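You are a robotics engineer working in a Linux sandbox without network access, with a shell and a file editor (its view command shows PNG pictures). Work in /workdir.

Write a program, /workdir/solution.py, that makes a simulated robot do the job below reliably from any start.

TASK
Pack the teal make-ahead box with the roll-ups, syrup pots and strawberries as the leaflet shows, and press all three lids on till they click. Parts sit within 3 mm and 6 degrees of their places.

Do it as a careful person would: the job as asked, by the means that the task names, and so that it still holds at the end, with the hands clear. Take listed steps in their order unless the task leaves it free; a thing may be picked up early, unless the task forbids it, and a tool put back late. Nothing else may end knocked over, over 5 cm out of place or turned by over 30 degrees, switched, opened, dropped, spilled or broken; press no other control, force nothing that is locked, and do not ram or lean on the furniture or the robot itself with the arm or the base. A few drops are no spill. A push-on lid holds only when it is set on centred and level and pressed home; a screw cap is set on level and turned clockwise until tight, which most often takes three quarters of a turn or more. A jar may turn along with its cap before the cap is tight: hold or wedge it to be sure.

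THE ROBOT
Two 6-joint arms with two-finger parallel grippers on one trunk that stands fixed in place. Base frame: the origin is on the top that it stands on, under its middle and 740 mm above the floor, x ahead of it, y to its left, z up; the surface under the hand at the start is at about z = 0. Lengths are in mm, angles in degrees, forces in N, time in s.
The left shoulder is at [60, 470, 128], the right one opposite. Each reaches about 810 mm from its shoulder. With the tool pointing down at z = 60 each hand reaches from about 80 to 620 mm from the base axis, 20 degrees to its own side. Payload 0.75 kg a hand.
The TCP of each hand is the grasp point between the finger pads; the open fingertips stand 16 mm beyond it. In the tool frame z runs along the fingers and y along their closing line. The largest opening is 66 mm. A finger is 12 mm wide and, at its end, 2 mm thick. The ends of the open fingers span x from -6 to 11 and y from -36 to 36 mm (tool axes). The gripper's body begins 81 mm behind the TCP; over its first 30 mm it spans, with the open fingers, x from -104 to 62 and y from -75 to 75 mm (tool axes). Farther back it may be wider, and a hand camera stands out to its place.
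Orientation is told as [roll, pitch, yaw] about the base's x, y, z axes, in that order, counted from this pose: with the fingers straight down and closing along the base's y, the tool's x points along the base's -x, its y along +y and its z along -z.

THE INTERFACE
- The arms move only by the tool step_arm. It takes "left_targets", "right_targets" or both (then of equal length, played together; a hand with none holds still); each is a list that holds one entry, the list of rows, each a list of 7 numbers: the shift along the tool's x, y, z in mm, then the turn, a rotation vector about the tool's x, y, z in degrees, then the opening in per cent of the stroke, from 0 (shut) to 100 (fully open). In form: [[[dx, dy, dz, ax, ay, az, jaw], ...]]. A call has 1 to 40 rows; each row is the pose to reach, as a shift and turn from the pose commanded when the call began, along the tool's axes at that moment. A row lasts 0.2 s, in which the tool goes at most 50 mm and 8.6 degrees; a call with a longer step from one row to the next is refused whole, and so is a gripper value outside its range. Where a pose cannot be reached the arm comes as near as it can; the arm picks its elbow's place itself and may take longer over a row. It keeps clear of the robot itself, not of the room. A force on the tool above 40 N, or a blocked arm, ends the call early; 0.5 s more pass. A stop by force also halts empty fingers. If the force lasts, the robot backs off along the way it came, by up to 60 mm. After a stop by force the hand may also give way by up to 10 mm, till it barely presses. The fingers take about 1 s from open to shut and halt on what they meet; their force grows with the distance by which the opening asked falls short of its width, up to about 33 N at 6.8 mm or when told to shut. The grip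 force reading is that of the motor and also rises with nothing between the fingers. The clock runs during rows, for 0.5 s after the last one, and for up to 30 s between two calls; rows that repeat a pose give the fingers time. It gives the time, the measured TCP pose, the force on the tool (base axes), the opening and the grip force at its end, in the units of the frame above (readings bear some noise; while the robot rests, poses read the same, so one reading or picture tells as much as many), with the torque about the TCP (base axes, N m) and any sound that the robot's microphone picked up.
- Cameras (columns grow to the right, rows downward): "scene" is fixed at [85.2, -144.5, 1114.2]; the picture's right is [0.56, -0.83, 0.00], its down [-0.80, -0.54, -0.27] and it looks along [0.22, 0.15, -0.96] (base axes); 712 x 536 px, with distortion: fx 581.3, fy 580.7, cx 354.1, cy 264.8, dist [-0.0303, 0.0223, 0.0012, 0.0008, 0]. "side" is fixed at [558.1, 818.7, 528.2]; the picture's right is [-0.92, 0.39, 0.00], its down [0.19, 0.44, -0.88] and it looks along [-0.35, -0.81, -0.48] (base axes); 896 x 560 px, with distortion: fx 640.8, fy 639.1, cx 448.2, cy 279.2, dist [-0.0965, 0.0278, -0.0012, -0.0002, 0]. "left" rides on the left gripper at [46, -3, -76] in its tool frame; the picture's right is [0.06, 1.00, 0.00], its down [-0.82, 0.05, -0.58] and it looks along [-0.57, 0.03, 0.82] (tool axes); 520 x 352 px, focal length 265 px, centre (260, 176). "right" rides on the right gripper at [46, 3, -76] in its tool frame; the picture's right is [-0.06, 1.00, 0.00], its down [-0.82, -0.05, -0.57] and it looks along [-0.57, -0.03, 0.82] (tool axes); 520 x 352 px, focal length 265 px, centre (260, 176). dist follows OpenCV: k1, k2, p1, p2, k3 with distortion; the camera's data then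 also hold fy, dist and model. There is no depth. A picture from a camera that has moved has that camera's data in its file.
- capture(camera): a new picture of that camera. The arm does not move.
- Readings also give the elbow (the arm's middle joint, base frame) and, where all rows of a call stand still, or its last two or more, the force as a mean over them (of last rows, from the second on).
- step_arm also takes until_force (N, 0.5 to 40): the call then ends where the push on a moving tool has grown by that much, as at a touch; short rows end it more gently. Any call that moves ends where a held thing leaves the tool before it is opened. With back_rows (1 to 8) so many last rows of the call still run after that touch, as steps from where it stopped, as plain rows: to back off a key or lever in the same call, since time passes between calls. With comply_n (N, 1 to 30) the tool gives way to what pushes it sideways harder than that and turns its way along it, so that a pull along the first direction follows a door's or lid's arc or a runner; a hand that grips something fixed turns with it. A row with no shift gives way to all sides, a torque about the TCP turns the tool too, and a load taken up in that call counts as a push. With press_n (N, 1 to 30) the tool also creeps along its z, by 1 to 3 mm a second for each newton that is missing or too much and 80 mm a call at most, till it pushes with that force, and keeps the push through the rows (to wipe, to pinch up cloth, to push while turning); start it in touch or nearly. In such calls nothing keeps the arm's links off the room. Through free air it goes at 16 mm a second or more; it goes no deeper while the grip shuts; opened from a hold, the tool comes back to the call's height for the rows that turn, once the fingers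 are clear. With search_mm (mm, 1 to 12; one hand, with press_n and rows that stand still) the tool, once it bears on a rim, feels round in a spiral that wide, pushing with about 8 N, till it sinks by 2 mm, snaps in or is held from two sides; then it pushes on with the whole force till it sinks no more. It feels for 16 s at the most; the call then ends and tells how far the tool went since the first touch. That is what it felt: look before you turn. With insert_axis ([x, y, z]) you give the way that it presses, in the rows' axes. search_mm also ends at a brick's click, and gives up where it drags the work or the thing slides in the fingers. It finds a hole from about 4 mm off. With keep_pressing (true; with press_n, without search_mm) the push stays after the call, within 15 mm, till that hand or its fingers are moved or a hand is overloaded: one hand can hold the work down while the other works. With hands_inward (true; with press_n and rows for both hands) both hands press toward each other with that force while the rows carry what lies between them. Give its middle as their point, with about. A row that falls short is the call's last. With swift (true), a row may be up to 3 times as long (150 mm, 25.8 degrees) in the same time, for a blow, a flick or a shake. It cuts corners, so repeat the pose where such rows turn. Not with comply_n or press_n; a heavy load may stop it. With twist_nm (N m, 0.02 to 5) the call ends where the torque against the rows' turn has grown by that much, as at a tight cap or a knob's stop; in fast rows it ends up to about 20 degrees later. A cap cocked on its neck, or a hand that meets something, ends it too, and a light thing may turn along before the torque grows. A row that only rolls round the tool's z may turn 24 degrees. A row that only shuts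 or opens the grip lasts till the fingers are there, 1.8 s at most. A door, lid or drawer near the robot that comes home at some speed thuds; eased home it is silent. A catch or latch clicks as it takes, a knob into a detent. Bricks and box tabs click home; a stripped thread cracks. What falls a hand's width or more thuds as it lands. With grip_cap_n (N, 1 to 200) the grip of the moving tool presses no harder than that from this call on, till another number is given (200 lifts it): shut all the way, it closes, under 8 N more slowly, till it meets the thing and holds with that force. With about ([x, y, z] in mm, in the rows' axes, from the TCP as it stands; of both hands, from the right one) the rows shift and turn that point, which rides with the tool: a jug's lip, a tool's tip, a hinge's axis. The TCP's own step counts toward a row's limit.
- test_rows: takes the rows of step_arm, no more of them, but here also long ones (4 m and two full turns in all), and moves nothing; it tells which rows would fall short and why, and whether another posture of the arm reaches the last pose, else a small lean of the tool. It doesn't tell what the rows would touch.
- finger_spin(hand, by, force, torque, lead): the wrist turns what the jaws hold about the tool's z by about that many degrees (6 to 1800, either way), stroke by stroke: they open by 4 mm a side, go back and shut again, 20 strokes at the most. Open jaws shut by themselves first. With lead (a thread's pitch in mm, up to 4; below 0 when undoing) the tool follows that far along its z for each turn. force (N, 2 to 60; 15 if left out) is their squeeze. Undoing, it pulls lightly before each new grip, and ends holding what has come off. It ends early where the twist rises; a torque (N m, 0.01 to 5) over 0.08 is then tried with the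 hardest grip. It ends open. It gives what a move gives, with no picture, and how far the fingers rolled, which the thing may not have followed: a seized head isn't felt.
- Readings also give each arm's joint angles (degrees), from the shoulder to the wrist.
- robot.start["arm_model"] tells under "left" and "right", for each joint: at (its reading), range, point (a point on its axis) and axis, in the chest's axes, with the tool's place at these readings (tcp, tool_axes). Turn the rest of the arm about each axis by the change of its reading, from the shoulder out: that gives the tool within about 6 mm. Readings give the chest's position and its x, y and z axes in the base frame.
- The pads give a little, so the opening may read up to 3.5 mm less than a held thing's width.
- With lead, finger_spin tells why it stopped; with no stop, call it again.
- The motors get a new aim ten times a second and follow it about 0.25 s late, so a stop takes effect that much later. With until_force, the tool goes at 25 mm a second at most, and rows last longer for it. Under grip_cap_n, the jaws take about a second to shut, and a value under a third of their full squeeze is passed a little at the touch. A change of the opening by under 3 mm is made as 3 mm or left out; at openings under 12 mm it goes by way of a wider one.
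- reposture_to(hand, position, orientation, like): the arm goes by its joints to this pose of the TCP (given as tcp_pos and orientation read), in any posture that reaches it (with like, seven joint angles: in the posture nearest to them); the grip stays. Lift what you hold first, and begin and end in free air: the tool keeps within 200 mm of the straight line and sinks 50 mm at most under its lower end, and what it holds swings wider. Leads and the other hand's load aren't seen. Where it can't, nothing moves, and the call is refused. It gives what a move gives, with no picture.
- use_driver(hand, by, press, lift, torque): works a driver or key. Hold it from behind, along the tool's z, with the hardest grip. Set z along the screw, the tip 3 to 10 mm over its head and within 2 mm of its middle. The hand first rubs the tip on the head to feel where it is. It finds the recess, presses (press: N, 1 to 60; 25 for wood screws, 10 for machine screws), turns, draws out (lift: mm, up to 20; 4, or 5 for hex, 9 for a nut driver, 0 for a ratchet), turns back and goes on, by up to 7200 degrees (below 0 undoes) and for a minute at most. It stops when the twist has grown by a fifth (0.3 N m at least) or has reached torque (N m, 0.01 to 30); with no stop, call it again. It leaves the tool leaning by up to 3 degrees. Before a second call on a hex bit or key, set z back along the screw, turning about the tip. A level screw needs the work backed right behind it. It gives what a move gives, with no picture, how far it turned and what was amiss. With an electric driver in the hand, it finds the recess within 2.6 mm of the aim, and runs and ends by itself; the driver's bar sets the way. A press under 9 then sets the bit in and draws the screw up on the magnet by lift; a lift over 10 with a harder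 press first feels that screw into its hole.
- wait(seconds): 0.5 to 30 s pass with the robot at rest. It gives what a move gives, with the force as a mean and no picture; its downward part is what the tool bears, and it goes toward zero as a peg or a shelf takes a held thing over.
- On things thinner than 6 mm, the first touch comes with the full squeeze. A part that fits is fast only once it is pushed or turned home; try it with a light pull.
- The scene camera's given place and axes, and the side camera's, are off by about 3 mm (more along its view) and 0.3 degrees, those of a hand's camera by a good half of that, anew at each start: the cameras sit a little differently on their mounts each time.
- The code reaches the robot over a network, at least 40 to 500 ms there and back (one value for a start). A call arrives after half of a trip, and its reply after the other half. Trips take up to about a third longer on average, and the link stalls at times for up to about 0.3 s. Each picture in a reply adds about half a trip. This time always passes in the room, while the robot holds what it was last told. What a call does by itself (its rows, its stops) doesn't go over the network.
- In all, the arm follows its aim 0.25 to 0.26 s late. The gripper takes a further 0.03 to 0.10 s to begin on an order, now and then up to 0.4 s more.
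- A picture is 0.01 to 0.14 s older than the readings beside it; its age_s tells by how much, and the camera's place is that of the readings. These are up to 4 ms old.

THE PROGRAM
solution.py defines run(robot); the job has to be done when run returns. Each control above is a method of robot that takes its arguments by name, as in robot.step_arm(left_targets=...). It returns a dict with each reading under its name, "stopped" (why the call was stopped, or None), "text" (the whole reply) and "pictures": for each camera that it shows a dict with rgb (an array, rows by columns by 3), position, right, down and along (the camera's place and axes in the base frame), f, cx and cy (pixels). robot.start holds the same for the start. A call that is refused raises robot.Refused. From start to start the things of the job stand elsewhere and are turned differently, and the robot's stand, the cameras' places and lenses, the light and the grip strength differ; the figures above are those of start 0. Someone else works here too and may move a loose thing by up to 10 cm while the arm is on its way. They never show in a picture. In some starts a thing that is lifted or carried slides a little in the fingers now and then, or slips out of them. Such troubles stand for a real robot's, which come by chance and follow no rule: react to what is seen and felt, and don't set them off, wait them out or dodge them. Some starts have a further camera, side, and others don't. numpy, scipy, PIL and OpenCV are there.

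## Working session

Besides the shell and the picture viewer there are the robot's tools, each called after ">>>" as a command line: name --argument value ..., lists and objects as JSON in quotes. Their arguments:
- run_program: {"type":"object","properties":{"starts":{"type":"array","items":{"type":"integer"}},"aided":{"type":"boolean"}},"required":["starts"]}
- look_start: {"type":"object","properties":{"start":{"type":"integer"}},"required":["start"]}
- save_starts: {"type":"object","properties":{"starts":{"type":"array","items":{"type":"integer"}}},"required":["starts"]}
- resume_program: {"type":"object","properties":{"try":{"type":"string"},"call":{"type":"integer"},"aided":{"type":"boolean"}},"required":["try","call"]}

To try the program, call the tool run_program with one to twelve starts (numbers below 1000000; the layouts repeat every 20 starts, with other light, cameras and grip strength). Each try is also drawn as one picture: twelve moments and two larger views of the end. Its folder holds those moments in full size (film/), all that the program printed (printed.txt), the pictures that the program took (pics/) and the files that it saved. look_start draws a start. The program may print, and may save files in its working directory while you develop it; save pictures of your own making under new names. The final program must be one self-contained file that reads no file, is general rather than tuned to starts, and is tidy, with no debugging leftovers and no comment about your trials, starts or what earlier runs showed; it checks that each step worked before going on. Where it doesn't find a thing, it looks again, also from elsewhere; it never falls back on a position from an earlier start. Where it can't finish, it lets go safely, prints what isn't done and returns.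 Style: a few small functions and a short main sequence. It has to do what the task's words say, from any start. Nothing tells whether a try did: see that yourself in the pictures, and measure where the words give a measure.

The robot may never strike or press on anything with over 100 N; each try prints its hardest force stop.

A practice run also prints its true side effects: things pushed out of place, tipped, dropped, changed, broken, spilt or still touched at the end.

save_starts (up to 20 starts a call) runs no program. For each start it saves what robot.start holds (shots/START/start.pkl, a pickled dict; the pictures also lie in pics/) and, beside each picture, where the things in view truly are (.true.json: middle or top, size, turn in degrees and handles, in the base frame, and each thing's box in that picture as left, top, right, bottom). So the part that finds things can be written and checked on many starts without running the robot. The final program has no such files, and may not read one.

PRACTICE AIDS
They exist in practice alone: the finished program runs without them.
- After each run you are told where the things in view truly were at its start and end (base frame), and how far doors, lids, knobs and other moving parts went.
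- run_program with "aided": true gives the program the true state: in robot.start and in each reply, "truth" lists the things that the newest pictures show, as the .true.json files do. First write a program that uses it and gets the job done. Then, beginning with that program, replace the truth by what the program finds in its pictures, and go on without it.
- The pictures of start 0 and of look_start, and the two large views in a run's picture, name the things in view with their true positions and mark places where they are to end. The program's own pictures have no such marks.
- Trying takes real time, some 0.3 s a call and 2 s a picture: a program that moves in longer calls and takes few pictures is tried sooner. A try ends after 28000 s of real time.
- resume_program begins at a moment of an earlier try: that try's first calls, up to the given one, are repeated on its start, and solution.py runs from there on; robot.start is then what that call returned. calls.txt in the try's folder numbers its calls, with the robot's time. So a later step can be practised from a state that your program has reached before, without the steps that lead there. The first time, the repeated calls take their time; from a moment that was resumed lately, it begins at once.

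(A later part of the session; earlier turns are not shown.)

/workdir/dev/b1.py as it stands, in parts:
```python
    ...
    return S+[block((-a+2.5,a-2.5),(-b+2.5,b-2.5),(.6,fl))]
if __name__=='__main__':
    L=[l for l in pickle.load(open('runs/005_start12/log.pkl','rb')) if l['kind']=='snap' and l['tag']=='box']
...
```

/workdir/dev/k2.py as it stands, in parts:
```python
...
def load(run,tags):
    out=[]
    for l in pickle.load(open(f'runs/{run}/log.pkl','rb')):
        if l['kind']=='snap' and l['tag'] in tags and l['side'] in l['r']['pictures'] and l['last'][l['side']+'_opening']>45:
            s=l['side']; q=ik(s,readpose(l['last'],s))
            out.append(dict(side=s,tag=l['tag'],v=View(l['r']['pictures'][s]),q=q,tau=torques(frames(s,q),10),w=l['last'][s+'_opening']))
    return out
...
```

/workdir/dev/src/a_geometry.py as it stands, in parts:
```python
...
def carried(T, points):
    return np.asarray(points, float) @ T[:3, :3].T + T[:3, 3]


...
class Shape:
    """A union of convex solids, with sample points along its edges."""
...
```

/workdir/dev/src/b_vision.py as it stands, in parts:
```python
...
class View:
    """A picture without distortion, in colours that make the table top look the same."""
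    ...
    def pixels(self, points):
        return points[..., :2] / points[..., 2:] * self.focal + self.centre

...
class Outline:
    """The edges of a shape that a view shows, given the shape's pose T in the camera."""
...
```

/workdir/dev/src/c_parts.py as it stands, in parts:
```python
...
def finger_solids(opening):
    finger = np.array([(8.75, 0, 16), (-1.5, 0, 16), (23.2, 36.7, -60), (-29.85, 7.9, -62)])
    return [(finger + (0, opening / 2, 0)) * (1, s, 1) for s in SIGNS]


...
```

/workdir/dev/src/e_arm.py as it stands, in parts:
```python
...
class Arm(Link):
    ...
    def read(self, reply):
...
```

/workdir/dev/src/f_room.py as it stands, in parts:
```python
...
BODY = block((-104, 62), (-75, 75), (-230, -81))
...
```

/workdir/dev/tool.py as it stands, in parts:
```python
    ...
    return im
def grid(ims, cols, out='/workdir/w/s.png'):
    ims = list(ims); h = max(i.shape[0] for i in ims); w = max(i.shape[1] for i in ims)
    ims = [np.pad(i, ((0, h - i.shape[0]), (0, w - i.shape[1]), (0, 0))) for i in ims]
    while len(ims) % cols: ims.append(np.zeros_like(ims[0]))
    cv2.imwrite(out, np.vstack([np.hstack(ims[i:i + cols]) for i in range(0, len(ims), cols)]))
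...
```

```bash
cd /workdir; cut -c1-260 runs/009_start13/printed.txt | head -110
```

```text
  t=2 left at (250.3 329.7 219.9 | 150.1 tilt 0.4) open 66.1 F [1.4, -0.8, 0.0] grip 0.1   
      miss [ 0.34 -0.25 -0.14 -0.05 -0.38  0.1 ]
  t=5 right at (250.5 -302.0 221.4 | -149.9 tilt 0.3) open 66.1 F [1.6, 1.6, 0.8] grip 0.0   
      miss [ 0.46 -2.    1.4   0.31 -0.14  0.1 ]
LOOK 1 scene 0.5s: box d[-2.  -0.5 -0.1  0.   0.  -0.3]; box lid NO ERR(1.6 -2.7 -0.2|0.3); roll-up d[ 0.6  3.1  0.  -0.  -0.   1.2] ERR(1.6 2.1 -0.0|0.0); roll-up d[-1.7  2.   0.  -0.  -0.   0.1] ERR(0.9 1.9 0.0|-0.2); roll-up d[-2.9 -1.   0.   0.  -0.   0.3]
strain 0.6464999768657829
  t=8 left at (240.5 67.4 229.7 | 114.1 tilt 1.6) open 66.1 F [-1.6, 2.6, -1.1] grip 0.0   
      miss [-0.68 -0.52  1.91  0.42 -0.03  0.18]
LOOK 2 left 0.4s: box; box lid d[-3.6 -1.9  0.1  0.  -0.  -0.1] ERR(-1.3 1.5 -0.1|-0.1); roll-up d[ 1.6 -1.  -0.   0.   0.  -0.3]; roll-up d[ 0.9 -0.6 -0.   0.   0.  -0.3]; long divider d[ 0.4  0.9  0.  -0.   0.   0.1] ERR(-0.3 -1.5 0.3|-0.2); pot lid ERR(-0.8
strain 0.38064862507506203
  t=12 left at (304.6 103.6 184.9 | 73.6 tilt 17.3) open 66.1 F [-0.5, 1.0, 0.5] grip 0.2   
      miss [ 0.3  -0.54 -0.76 -0.46 -0.35 -0.18]
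LOOK 3 left 0.4s: box; box lid NO ERR(-1.4 1.9 -0.1|-0.2); long divider; pot lid ERR(-2.4 -1.5 0.2|0.0); pot lid ERR(-0.9 -3.1 0.5|0.0); short divider
strain 0.3624751191008652
  t=16 left at (170.0 49.4 183.8 | 153.5 tilt 17.0) open 66.1 F [0.1, 2.0, -0.8] grip 0.0   
      miss [ 0.41  1.5  -1.79  0.59 -0.25 -0.23]
LOOK 4 left 0.3s: box; box lid ERR(-1.1 2.2 -0.0|-0.0); roll-up; roll-up; roll-up d[ 1.1  0.8  0.  -0.   0.  -0.2]; strawberry d[ 0.9  0.9  0.1  0.  -0.   0.2]
strain 0.46844542425357005
  t=19 left at (249.5 46.3 151.5 | 114.1 tilt 7.1) open 66.1 F [-1.3, 1.7, -1.3] grip 0.1   
      miss [-1.01 -0.5   0.46 -0.29  0.31  0.12]
LOOK 5 left 0.4s: box; box lid NO ERR(-1.0 1.9 -0.0|-0.0); long divider; pot lid ERR(-0.5 -2.5 0.4|0.0); short divider
[ 0.35  0.34 -0.42 -0.58  1.26 -2.86 -0.04 -0.08 -0.2   0.01 -0.28 -1.08]
  t=22 left at (251.1 318.9 199.6 | 149.9 tilt 0.4) open 66.1 F [1.8, -1.4, 0.4] grip 0.0   
      miss [ 1.11 -1.12 -0.43 -0.39  0.16 -0.13]
LOOK 6 left 0.3s: box; roll-up d[ 1.8 -2.2 -0.1  0.  -0.   0.1]; roll-up; roll-up d[ 0.3 -0.7  0.  -0.  -0.   0.5]; roll-up d[ 0.2 -0.8  0.1  0.  -0.   0.1]; rack d[ 1.4 -0.  -0.1  0.  -0.   0.8]; strawberry d[ 1.1 -0.1  0.  -0.   0.  -0.9]; syrup pot d[-1.4 -
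strain 0.6162022727280503
  t=25 right at (241.8 -74.6 229.3 | -114.4 tilt 2.5) open 66.1 F [-0.6, -3.1, -1.6] grip 0.2   
      miss [ 0.72  1.1   1.68  0.39 -0.4  -0.08]
LOOK 7 right 0.5s: box; box lid d[ 0.7  0.3 -0.1  0.  -0.1 -0.1]; roll-up; roll-up; roll-up; roll-up; rack; strawberry; strawberry; syrup pot NO; syrup pot NO
strain 0.33953509915731506
  t=29 right at (168.7 -54.8 187.2 | -154.5 tilt 17.2) open 66.1 F [0.0, 2.3, 1.9] grip 0.0   
      miss [-0.88  0.57  1.7   0.12 -0.13 -0.14]
LOOK 8 right 0.3s: box; box lid NO; roll-up NO; roll-up NO; roll-up; rack NO; long divider ERR(-0.0 -2.1 0.3|-0.0); short divider ERR(-0.3 -1.9 0.2|-0.1)
strain 0.3688117380459503
  t=33 right at (303.7 -111.0 185.0 | -74.2 tilt 16.9) open 66.1 F [-1.2, -1.4, -0.7] grip 0.1   
      miss [-0.22  1.36 -0.42 -0.09  0.11  0.12]
LOOK 9 right 0.4s: box; roll-up; roll-up; rack; strawberry; strawberry; syrup pot NO; syrup pot NO
strain 0.4356332344038612
  t=36 right at (250.9 -56.1 151.2 | -114.3 tilt 7.2) open 66.1 F [-1.6, -1.6, -1.3] grip 0.1   
      miss [ 0.35 -1.37  0.39  0.22 -0.04  0.04]
LOOK 10 right 0.4s: box; roll-up; roll-up; roll-up; roll-up; rack; strawberry; strawberry; syrup pot NO; syrup pot NO
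[ 1.56  1.25 -0.56 -5.46  1.43  2.48 -0.02 -0.09 -0.24  0.47  0.26  2.45]
  t=39 right at (248.3 -318.8 199.4 | -150.1 tilt 0.5) open 66.1 F [1.4, 1.3, 0.6] grip 0.1   
      miss [-1.71  1.19 -0.64  0.06  0.54 -0.06]
LOOK 11 right 0.2s: box ERR(-0.8 -1.8 -0.8|0.3); box lid d[ 1.3 -0.6 -0.1 -0.  -0.1 -0. ] ERR(-0.6 -2.2 -0.1|-0.2); long divider ERR(-0.8 -2.8 0.2|-0.1); pot lid d[-1.4  0.1  0.1  0.  -0.   0. ] ERR(-0.7 -3.4 0.6|0.0); short divider ERR(-0.9 -2.6 0.1|-0.1)
strain 0.8374690764249338 left
  t=46 left at (306.6 81.5 123.7 | -15.4 tilt 0.5) open 66.1 F [-1.8, 3.0, -0.3] grip 0.0   
      miss [ 0.68  1.33 -1.56  0.23 -0.15  0.34]
LOOK 12 left 0.3s: roll-up ERR(-0.1 -1.4 0.2|-0.1); roll-up ERR(-0.2 -1.5 0.0|0.0); strawberry; box ERR(-0.7 -1.9 -0.8|0.3)
  t=48 left at (306.3 78.7 82.4 | -15.9 tilt 0.6) open 23.6 F [1.5, -0.2, 0.9] grip 0.0   
      miss [ 0.39 -1.41  2.07 -0.23 -0.13 -0.15]
LOOK 13 left 0.2s: roll-up ERR(-0.1 -1.4 0.3|-0.2); roll-up ERR(-0.1 -1.5 0.0|-0.1); box ERR(-0.6 -1.8 -0.8|0.3)
  t=49 left at (305.8 79.3 60.9 | -16.0 tilt 0.5) open 23.6 F [0.7, 0.3, 1.6] grip 0.0   
      miss [-0.2  -0.79  0.53 -0.31 -0.06 -0.27]
  t=50 left at (305.6 80.1 45.5 | -15.8 tilt 0.2) open 23.6 F [-0.5, -0.5, 1.7] grip 0.1   
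      miss [-0.41  0.    0.06  0.24  0.28 -0.05]
  t=52 left at (306.1 80.2 45.1 | -15.8 tilt 0.4) open 3.6 F [0.4, -0.5, 6.1] grip 30.0 {'grip_cap_n': 200}  
  t=56 right at (303.1 -265.8 241.5 | -90.1 tilt 31.8) open 66.1 F [-1.8, -0.4, -1.5] grip 0.1   
      miss [ 0.46 -1.19 -0.02 -0.16 -0.06 -0.1 ]
LOOK 14 right 0.4s: roll-up ERR(1.1 -1.5 0.1|0.0); roll-up ERR(0.3 -1.5 0.1|-0.3); roll-up ERR(-0.2 -1.6 0.3|-0.2); rack ERR(0.6 -1.5 0.6|-0.1); strawberry; long divider NO ERR(-1.0 -2.9 0.2|-0.1); box d[ 0.3  0.4  0.1  0.8 -0.1 -0.3] ERR(-1.1 -2.2 -0.7|-0.1)
  t=58 left at (304.5 82.8 70.0 | -15.9 tilt 1.2) open 3.6 F [0.6, -0.4, -4.8] grip 30.1   
      miss [-1.39  2.7  -5.15  0.94  0.32 -0.03]
LOOK 15 right 0.4s: roll-up ERR(1.2 -1.5 0.1|-0.0); roll-up ERR(0.3 -1.5 0.1|-0.3); roll-up ERR(-0.1 -1.6 0.3|-0.2); rack ERR(0.6 -1.4 0.6|-0.1); strawberry; long divider NO ERR(-1.0 -2.9 0.2|-0.1); box d[ 0.4 -2.2 -4.4 -2.7  0.  -0.2] ERR(-0.6 -0.5 -2.3|-0.3)
LOOK 16 left 0.2s: roll-up ERR(-0.1 -1.5 0.3|-0.2); roll-up ERR(-0.1 -1.5 -0.0|-0.1); box d[-0.1  1.   0.4  0.2 -0.3  0.5] ERR(-1.8 -0.6 -1.9|0.2)
(268.2 -0.6 19.1 | 164.2 tilt 2.6) [{'name': 'make-ahead box', 'centre': [270.0, 0.0, 49.0], 'size': [230.0, 186.0, 56.0], 'yaw': 164.0, 'tilt': 3, 'foot_top_z': [16.0, 82.0]}, {'name': 'make-ahead box lid', 'centre': [415.0, -315.0, 18.0], 'size': [237.0, 193
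  t=66 left at (104.6 17.0 71.7 | 89.9 tilt 0.9) open 3.6 F [-0.1, 3.6, -3.5] grip 30.2   
      miss [ 1.08  2.3  -4.27  0.92 -0.07 -0.07]
LOOK 17 right 0.5s: roll-up ERR(1.2 -1.5 0.1|-0.1); roll-up ERR(0.4 -1.4 0.1|-0.3); roll-up ERR(-0.0 -1.5 0.3|-0.2); roll-up ERR(-0.0 -1.5 -0.0|-0.1); rack ERR(0.6 -1.4 0.6|-0.1); syrup pot NO; syrup pot NO; long divider NO ERR(-0.8 -2.9 0.2|-0.1); box d[ 2.2 
(193.5 3.6 18.0 | -90.2 tilt 2.0) [{'name': 'make-ahead box', 'centre': [197.0, 8.0, 47.0], 'size': [230.0, 186.0, 56.0], 'yaw': -90.0, 'tilt': 2, 'foot_top_z': [16.0, 78.0]}, {'name': 'make-ahead box lid', 'centre': [415.0, -315.0, 18.0], 'size': [237.0, 193.
  t=68 left at (103.7 12.9 50.2 | 90.3 tilt 0.4) open 3.6 F [0.1, 0.6, 8.0] grip 29.7   
      miss [ 0.25 -1.84  4.23 -0.39 -0.22  0.26]
  t=70 left at (103.2 13.3 48.2 | 90.4 tilt 0.3) open 21.6 F [0.5, 0.9, 0.4] grip 0.1   
  t=71 left at (102.7 12.1 121.4 | 90.4 tilt 0.9) open 66.1 F [0.2, 0.2, -1.6] grip 0.0   
      miss [-0.59 -1.16  3.17 -0.62 -0.14  0.02]
LOOK 18 left 0.3s: long divider ERR(-0.8 -2.9 0.2|-0.1); pot lid ERR(-1.9 -2.0 0.0|0.0); short divider ERR(-0.9 -2.7 0.1|-0.1); box
LOOK 19 right 0.5s: roll-up ERR(1.5 -1.4 0.1|-0.1); roll-up ERR(0.6 -1.3 0.2|-0.3); roll-up ERR(0.1 -1.4 0.3|-0.2); roll-up ERR(0.1 -1.4 0.1|-0.1); rack; strawberry; syrup pot NO; syrup pot NO; long divider NO ERR(-0.7 -2.9 0.2|-0.1); box ERR(-1.0 -1.6 -0.2|-0
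(195.0 2.4 -0.2 | -89.8 tilt 0.2)
  t=76 left at (248.2 328.7 158.5 | -179.9 tilt 0.6) open 66.1 F [1.4, -1.6, 0.6] grip 0.0   
      miss [-1.78 -1.27 -1.53 -0.49  0.3   0.1 ]
  t=81 right at (249.7 -330.0 158.7 | 180.0 tilt 0.3) open 66.1 F [0.8, -1.1, -0.2] grip 0.1   
      miss [-0.29 -0.01 -1.26  0.1   0.25 -0.04]
  t=87 left at (252.5 157.2 211.7 | 89.6 tilt 44.6) open 66.1 F [-1.7, 2.5, -0.9] grip 0.1   
      miss [-0.08  1.96 -2.34  0.39 -0.18 -0.21]
  t=90 right at (250.0 0.1 137.4 | 179.9 tilt 0.8) open 40.0 F [-1.0, -3.2, 0.2] grip 0.1   
      miss [ 0.02  0.15  2.38 -0.13 -0.83 -0.1 ]
LOOK 20 left 0.3s: box ERR(-1.0 -1.7 -0.3|-0.7); box lid NO ERR(-0.4 -2.5 -0.1|-0.2); long divider ERR(-0.8 -3.0 0.2|-0.1); pot lid ERR(-2.2 -2.5 0.1|0.0)
  t=93 right at (250.8 -0.1 133.0 | -134.9 tilt 0.3) open 40.0 F [-1.4, -4.1, 0.1] grip 0.0   
      miss [ 0.76 -0.1  -2.02 -0.22  0.23  0.11]
LOOK 21 left 0.3s: box ERR(-0.9 -1.8 -0.3|-0.7); box lid NO ERR(-0.4 -2.5 -0.1|-0.2); long divider ERR(-0.8 -3.0 0.2|-0.1); pot lid ERR(-2.2 -2.6 0.2|0.0); short divider ERR(-0.9 -2.9 0.1|-0.1)
  t=96 right at (251.1 -0.8 137.4 | -90.2 tilt 0.2) open 40.0 F [1.7, 2.8, -0.7] grip 0.0   
      miss [ 1.06 -0.8   2.42  0.14 -0.13 -0.23]
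LOOK 22 left 0.3s: box ERR(-0.9 -1.8 -0.4|-0.6); box lid NO ERR(-0.5 -2.5 -0.1|-0.2); long divider ERR(-0.7 -3.0 0.2|-0.1); pot lid ERR(-2.1 -2.6 0.2|0.0); pot lid ERR(-0.6 -3.6 0.6|0.0); short divider ERR(-0.9 -2.9 0.1|-0.1)
  t=98 right at (249.1 0.1 132.1 | -44.6 tilt 0.3) open 40.0 F [0.3, -2.2, -0.9] grip 0.1   
      miss [-0.94  0.14 -2.94 -0.    0.3   0.43]
LOOK 23 left 0.3s: box ERR(-0.8 -1.9 -0.4|-0.6); box lid ERR(-0.5 -2.5 -0.1|-0.2); pot lid ERR(-2.1 -2.7 0.2|0.0); short divider ERR(-0.9 -2.9 0.1|-0.1)
  t=101 right at (251.1 1.7 137.7 | -0.2 tilt 0.3) open 40.0 F [-0.8, -0.7, -0.3] grip 0.0   
      miss [ 1.13  1.7   2.73  0.16 -0.24 -0.23]
LOOK 24 left 0.3s: box ERR(-0.9 -1.9 -0.4|-0.6); box lid NO ERR(-0.5 -2.6 -0.1|-0.2); pot lid ERR(-2.1 -2.7 0.2|0.0)
  t=109 right at (249.0 -299.5 159.4 | -179.8 tilt 0.5) open 66.1 F [1.3, 1.2, 1.3] grip 0.0   
      miss [-0.97  0.46 -0.63  0.31  0.35  0.2 ]
```

```bash
cd /workdir; cat > dev/lv.py <<'E'
"""lv.py RUN n,n,n cols scale [raw] [crop=x,y,w,h]  : overlays of logged looks (turned upright)"""
import sys, pickle, glob
import numpy as np, cv2
np.set_printoptions(precision=2, suppress=True, linewidth=220)
for f in sorted(glob.glob('/workdir/dev/src/*.py')): exec(compile(open(f).read(), f, 'exec'))
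KIND = {k.name: k for k in list(globals().values()) if isinstance(k, Kind)}
def loadlog(run): return pickle.load(open(glob.glob(f'/workdir/runs/{run}*/log.pkl')[0], 'rb'))
def looks(run): return {l['n']: l for l in loadlog(run) if l['kind'] == 'look'}
def picture(l): return {**l['pic'], 'rgb': cv2.imdecode(l['png'], 1)[:, :, ::-1].copy()}
def tile(ims, cols, out='/workdir/w/s.png'):
    ims = list(ims); h = max(i.shape[0] for i in ims); w = max(i.shape[1] for i in ims)
    ims = [np.pad(i, ((0, h - i.shape[0]), (0, w - i.shape[1]), (0, 0))) for i in ims]
    while len(ims) % cols: ims.append(np.zeros_like(ims[0]))
    cv2.imwrite(out, np.vstack([np.hstack(ims[i:i + cols]) for i in range(0, len(ims), cols)]))
def coversof(l):
    back = inv(l['cam']); c = [(KIND[n].shape, back @ T, .7) for n, T, *_ in l['things']]
    return c + [(Shape(finger_solids(a[1]) + [BODY], 3), back @ a[0], 1.) for a in l['arms'].values()]
def overlay(l, scale=1.5, raw=False, gamma=.8, crop=None):
    v = View(picture(l)); src = picture(l)['rgb'] if l['name'] != 'scene' else v.image
    im = cv2.resize((255 * np.clip(src / 255, 0, 1) ** gamma).astype(np.uint8)[:, :, ::-1], None, fx=scale, fy=scale, interpolation=cv2.INTER_CUBIC)
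    if not raw:
        cov = coversof(l); oks = [t[3] for t in l['things']] + ['f', 'f']
        for k, (sh, T, _) in enumerate(cov):
            o = Outline(v, sh, T, cov[:k] + cov[k + 1:]); col = {True: (0, 255, 0), False: (0, 0, 255), None: (255, 128, 0), 'f': (255, 0, 255)}[oks[k] if oks[k] in (None, 'f') else bool(oks[k])]
            for p in o.pixels: cv2.circle(im, tuple(np.round(((p + .5) * scale - .5) * 4).astype(int)), 3, col, -1, shift=2)
    if l['name'] != 'scene': im = im[::-1, ::-1].copy()
    if crop: x, y, w, h = (int(c * scale) for c in crop); im = im[y:y + h, x:x + w].copy()
    cv2.putText(im, f"{l['n']} {l['name']}", (5, 20), 0, .7, (0, 255, 255), 2)
    return im
if __name__ == '__main__':
    L = looks(sys.argv[1]); ns = [n for part in sys.argv[2].split(',') for n in range(int(part.split('-')[0]), int(part.split('-')[-1]) + 1)]
    crop = [list(map(int, a[5:].split(','))) for a in sys.argv if a.startswith('crop=')]; g = [float(a[2:]) for a in sys.argv if a.startswith('g=')]
    tile([overlay(L[n], float(sys.argv[4]), 'raw' in sys.argv, g[0] if g else .8, crop[0] if crop else None) for n in ns if n in L], int(sys.argv[3]))
E
python dev/lv.py 009 20-24,16 3 2.2 g=.5 crop=120,20,290,260
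```

```text
(no output)
```

View /workdir/w/s.png

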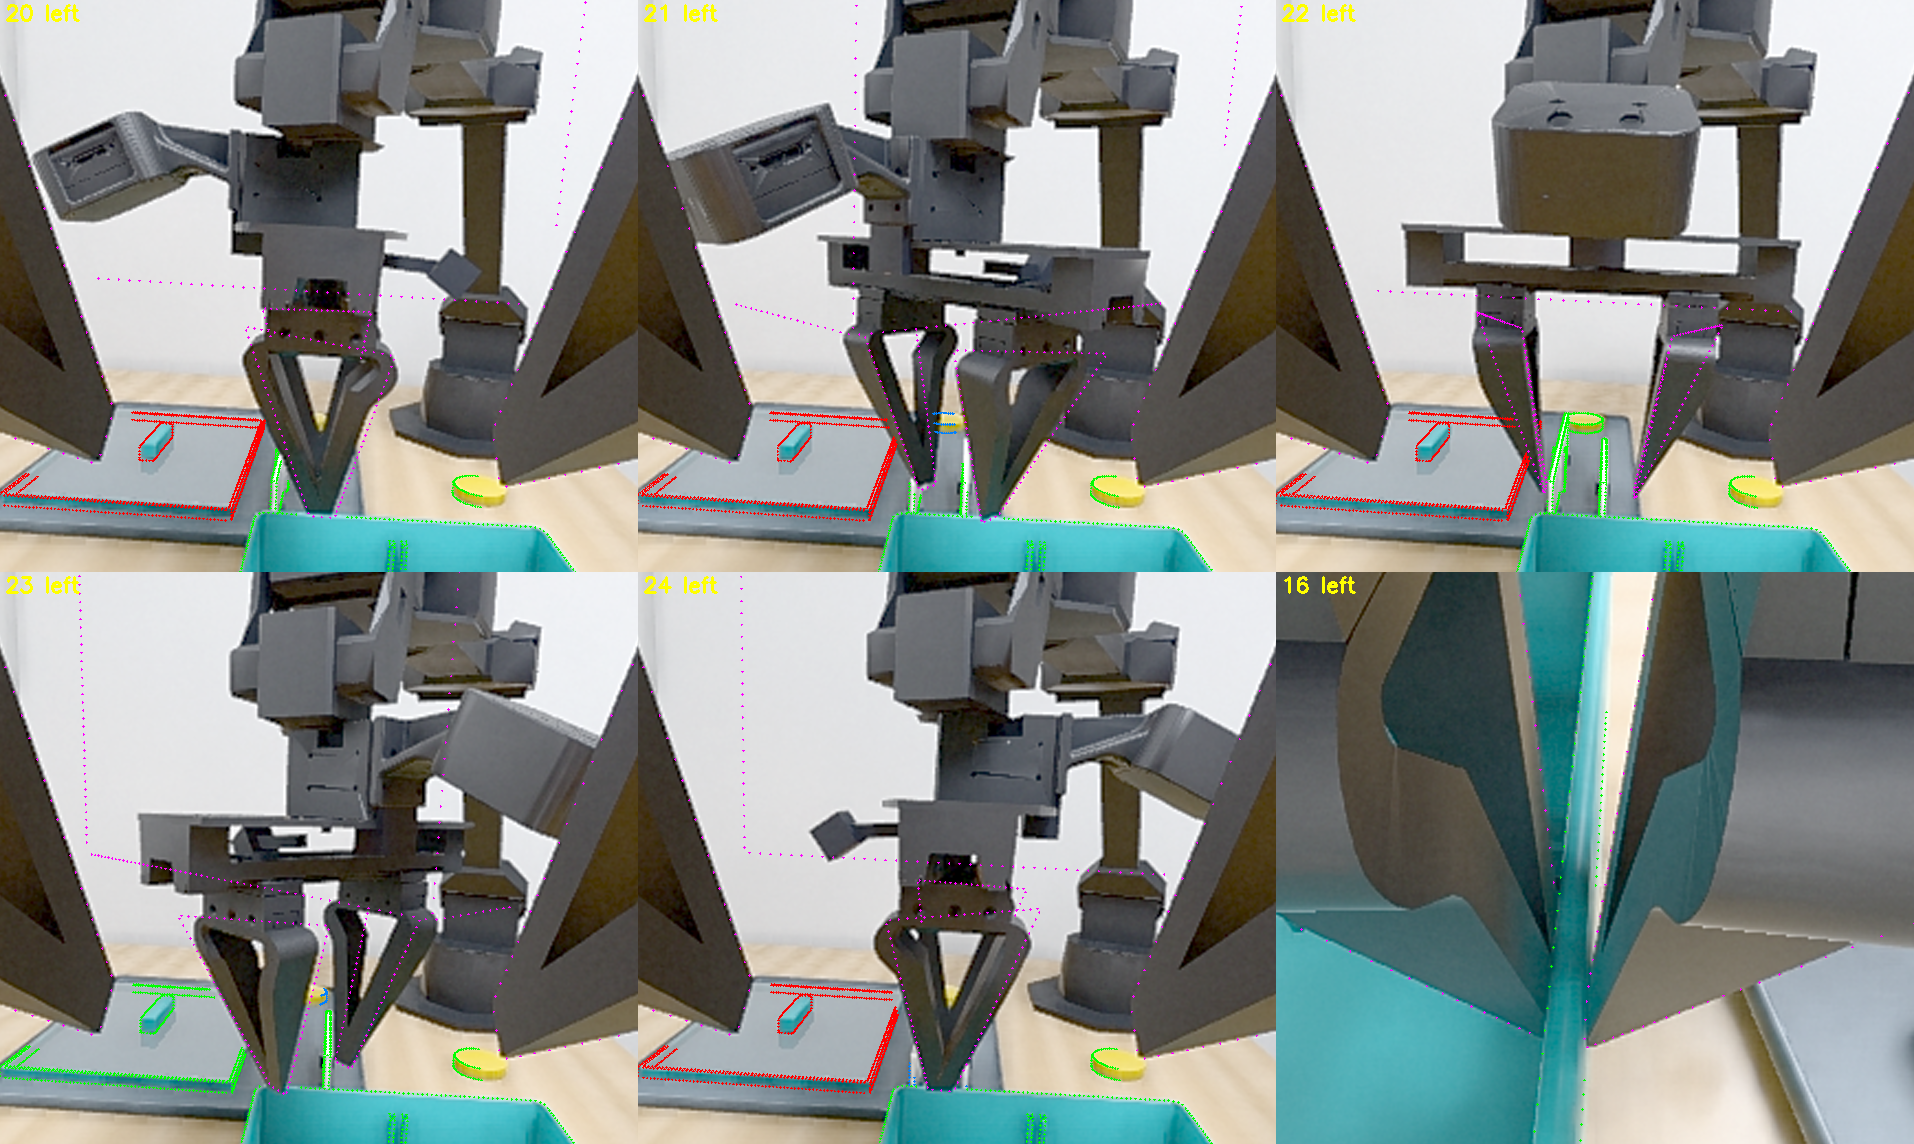

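```bash
cd /workdir; cat > dev/t15.py <<'E'
__name__='x'; exec(open('dev/lv.py').read())
L=looks('009'); ims=[]
for n,plane in ((20,'xz-'),(24,'xz+'),(22,'yz')):
    l=L[n]; v=View(picture(l)); T=inv(l['cam'])@l['arms']['right'][0]
    u,z=np.meshgrid(np.arange(-55,55,1/6),np.arange(-90,25,1/6))
    side=np.sign(inv(T)[1,3])
    P=np.stack([u,side*(20+0.15*(16-z)),z],-1) if plane[0]=='x' else np.stack([np.sign(inv(T)[0,3])*np.minimum(5+.42*(16-z),28),u,z],-1)
    px=v.pixels(carried(T,P)); im=cv2.remap((255*(picture(l)['rgb']/255)**.5).astype(np.uint8)[:,:,::-1],px.astype(np.float32),None,cv2.INTER_CUBIC).copy()
    for k in range(-50,51,10): cv2.line(im,((k+55)*6,0),((k+55)*6,690),(0,0,255) if k==0 else (0,200,0))
    for k in range(-84,25,10): cv2.line(im,(0,(k+90)*6),(660,(k+90)*6),(0,0,255) if k==16 else (0,200,0))
    ims.append(im)
tile(ims,3)
E
python dev/t15.py
```

```text
(no output)
```

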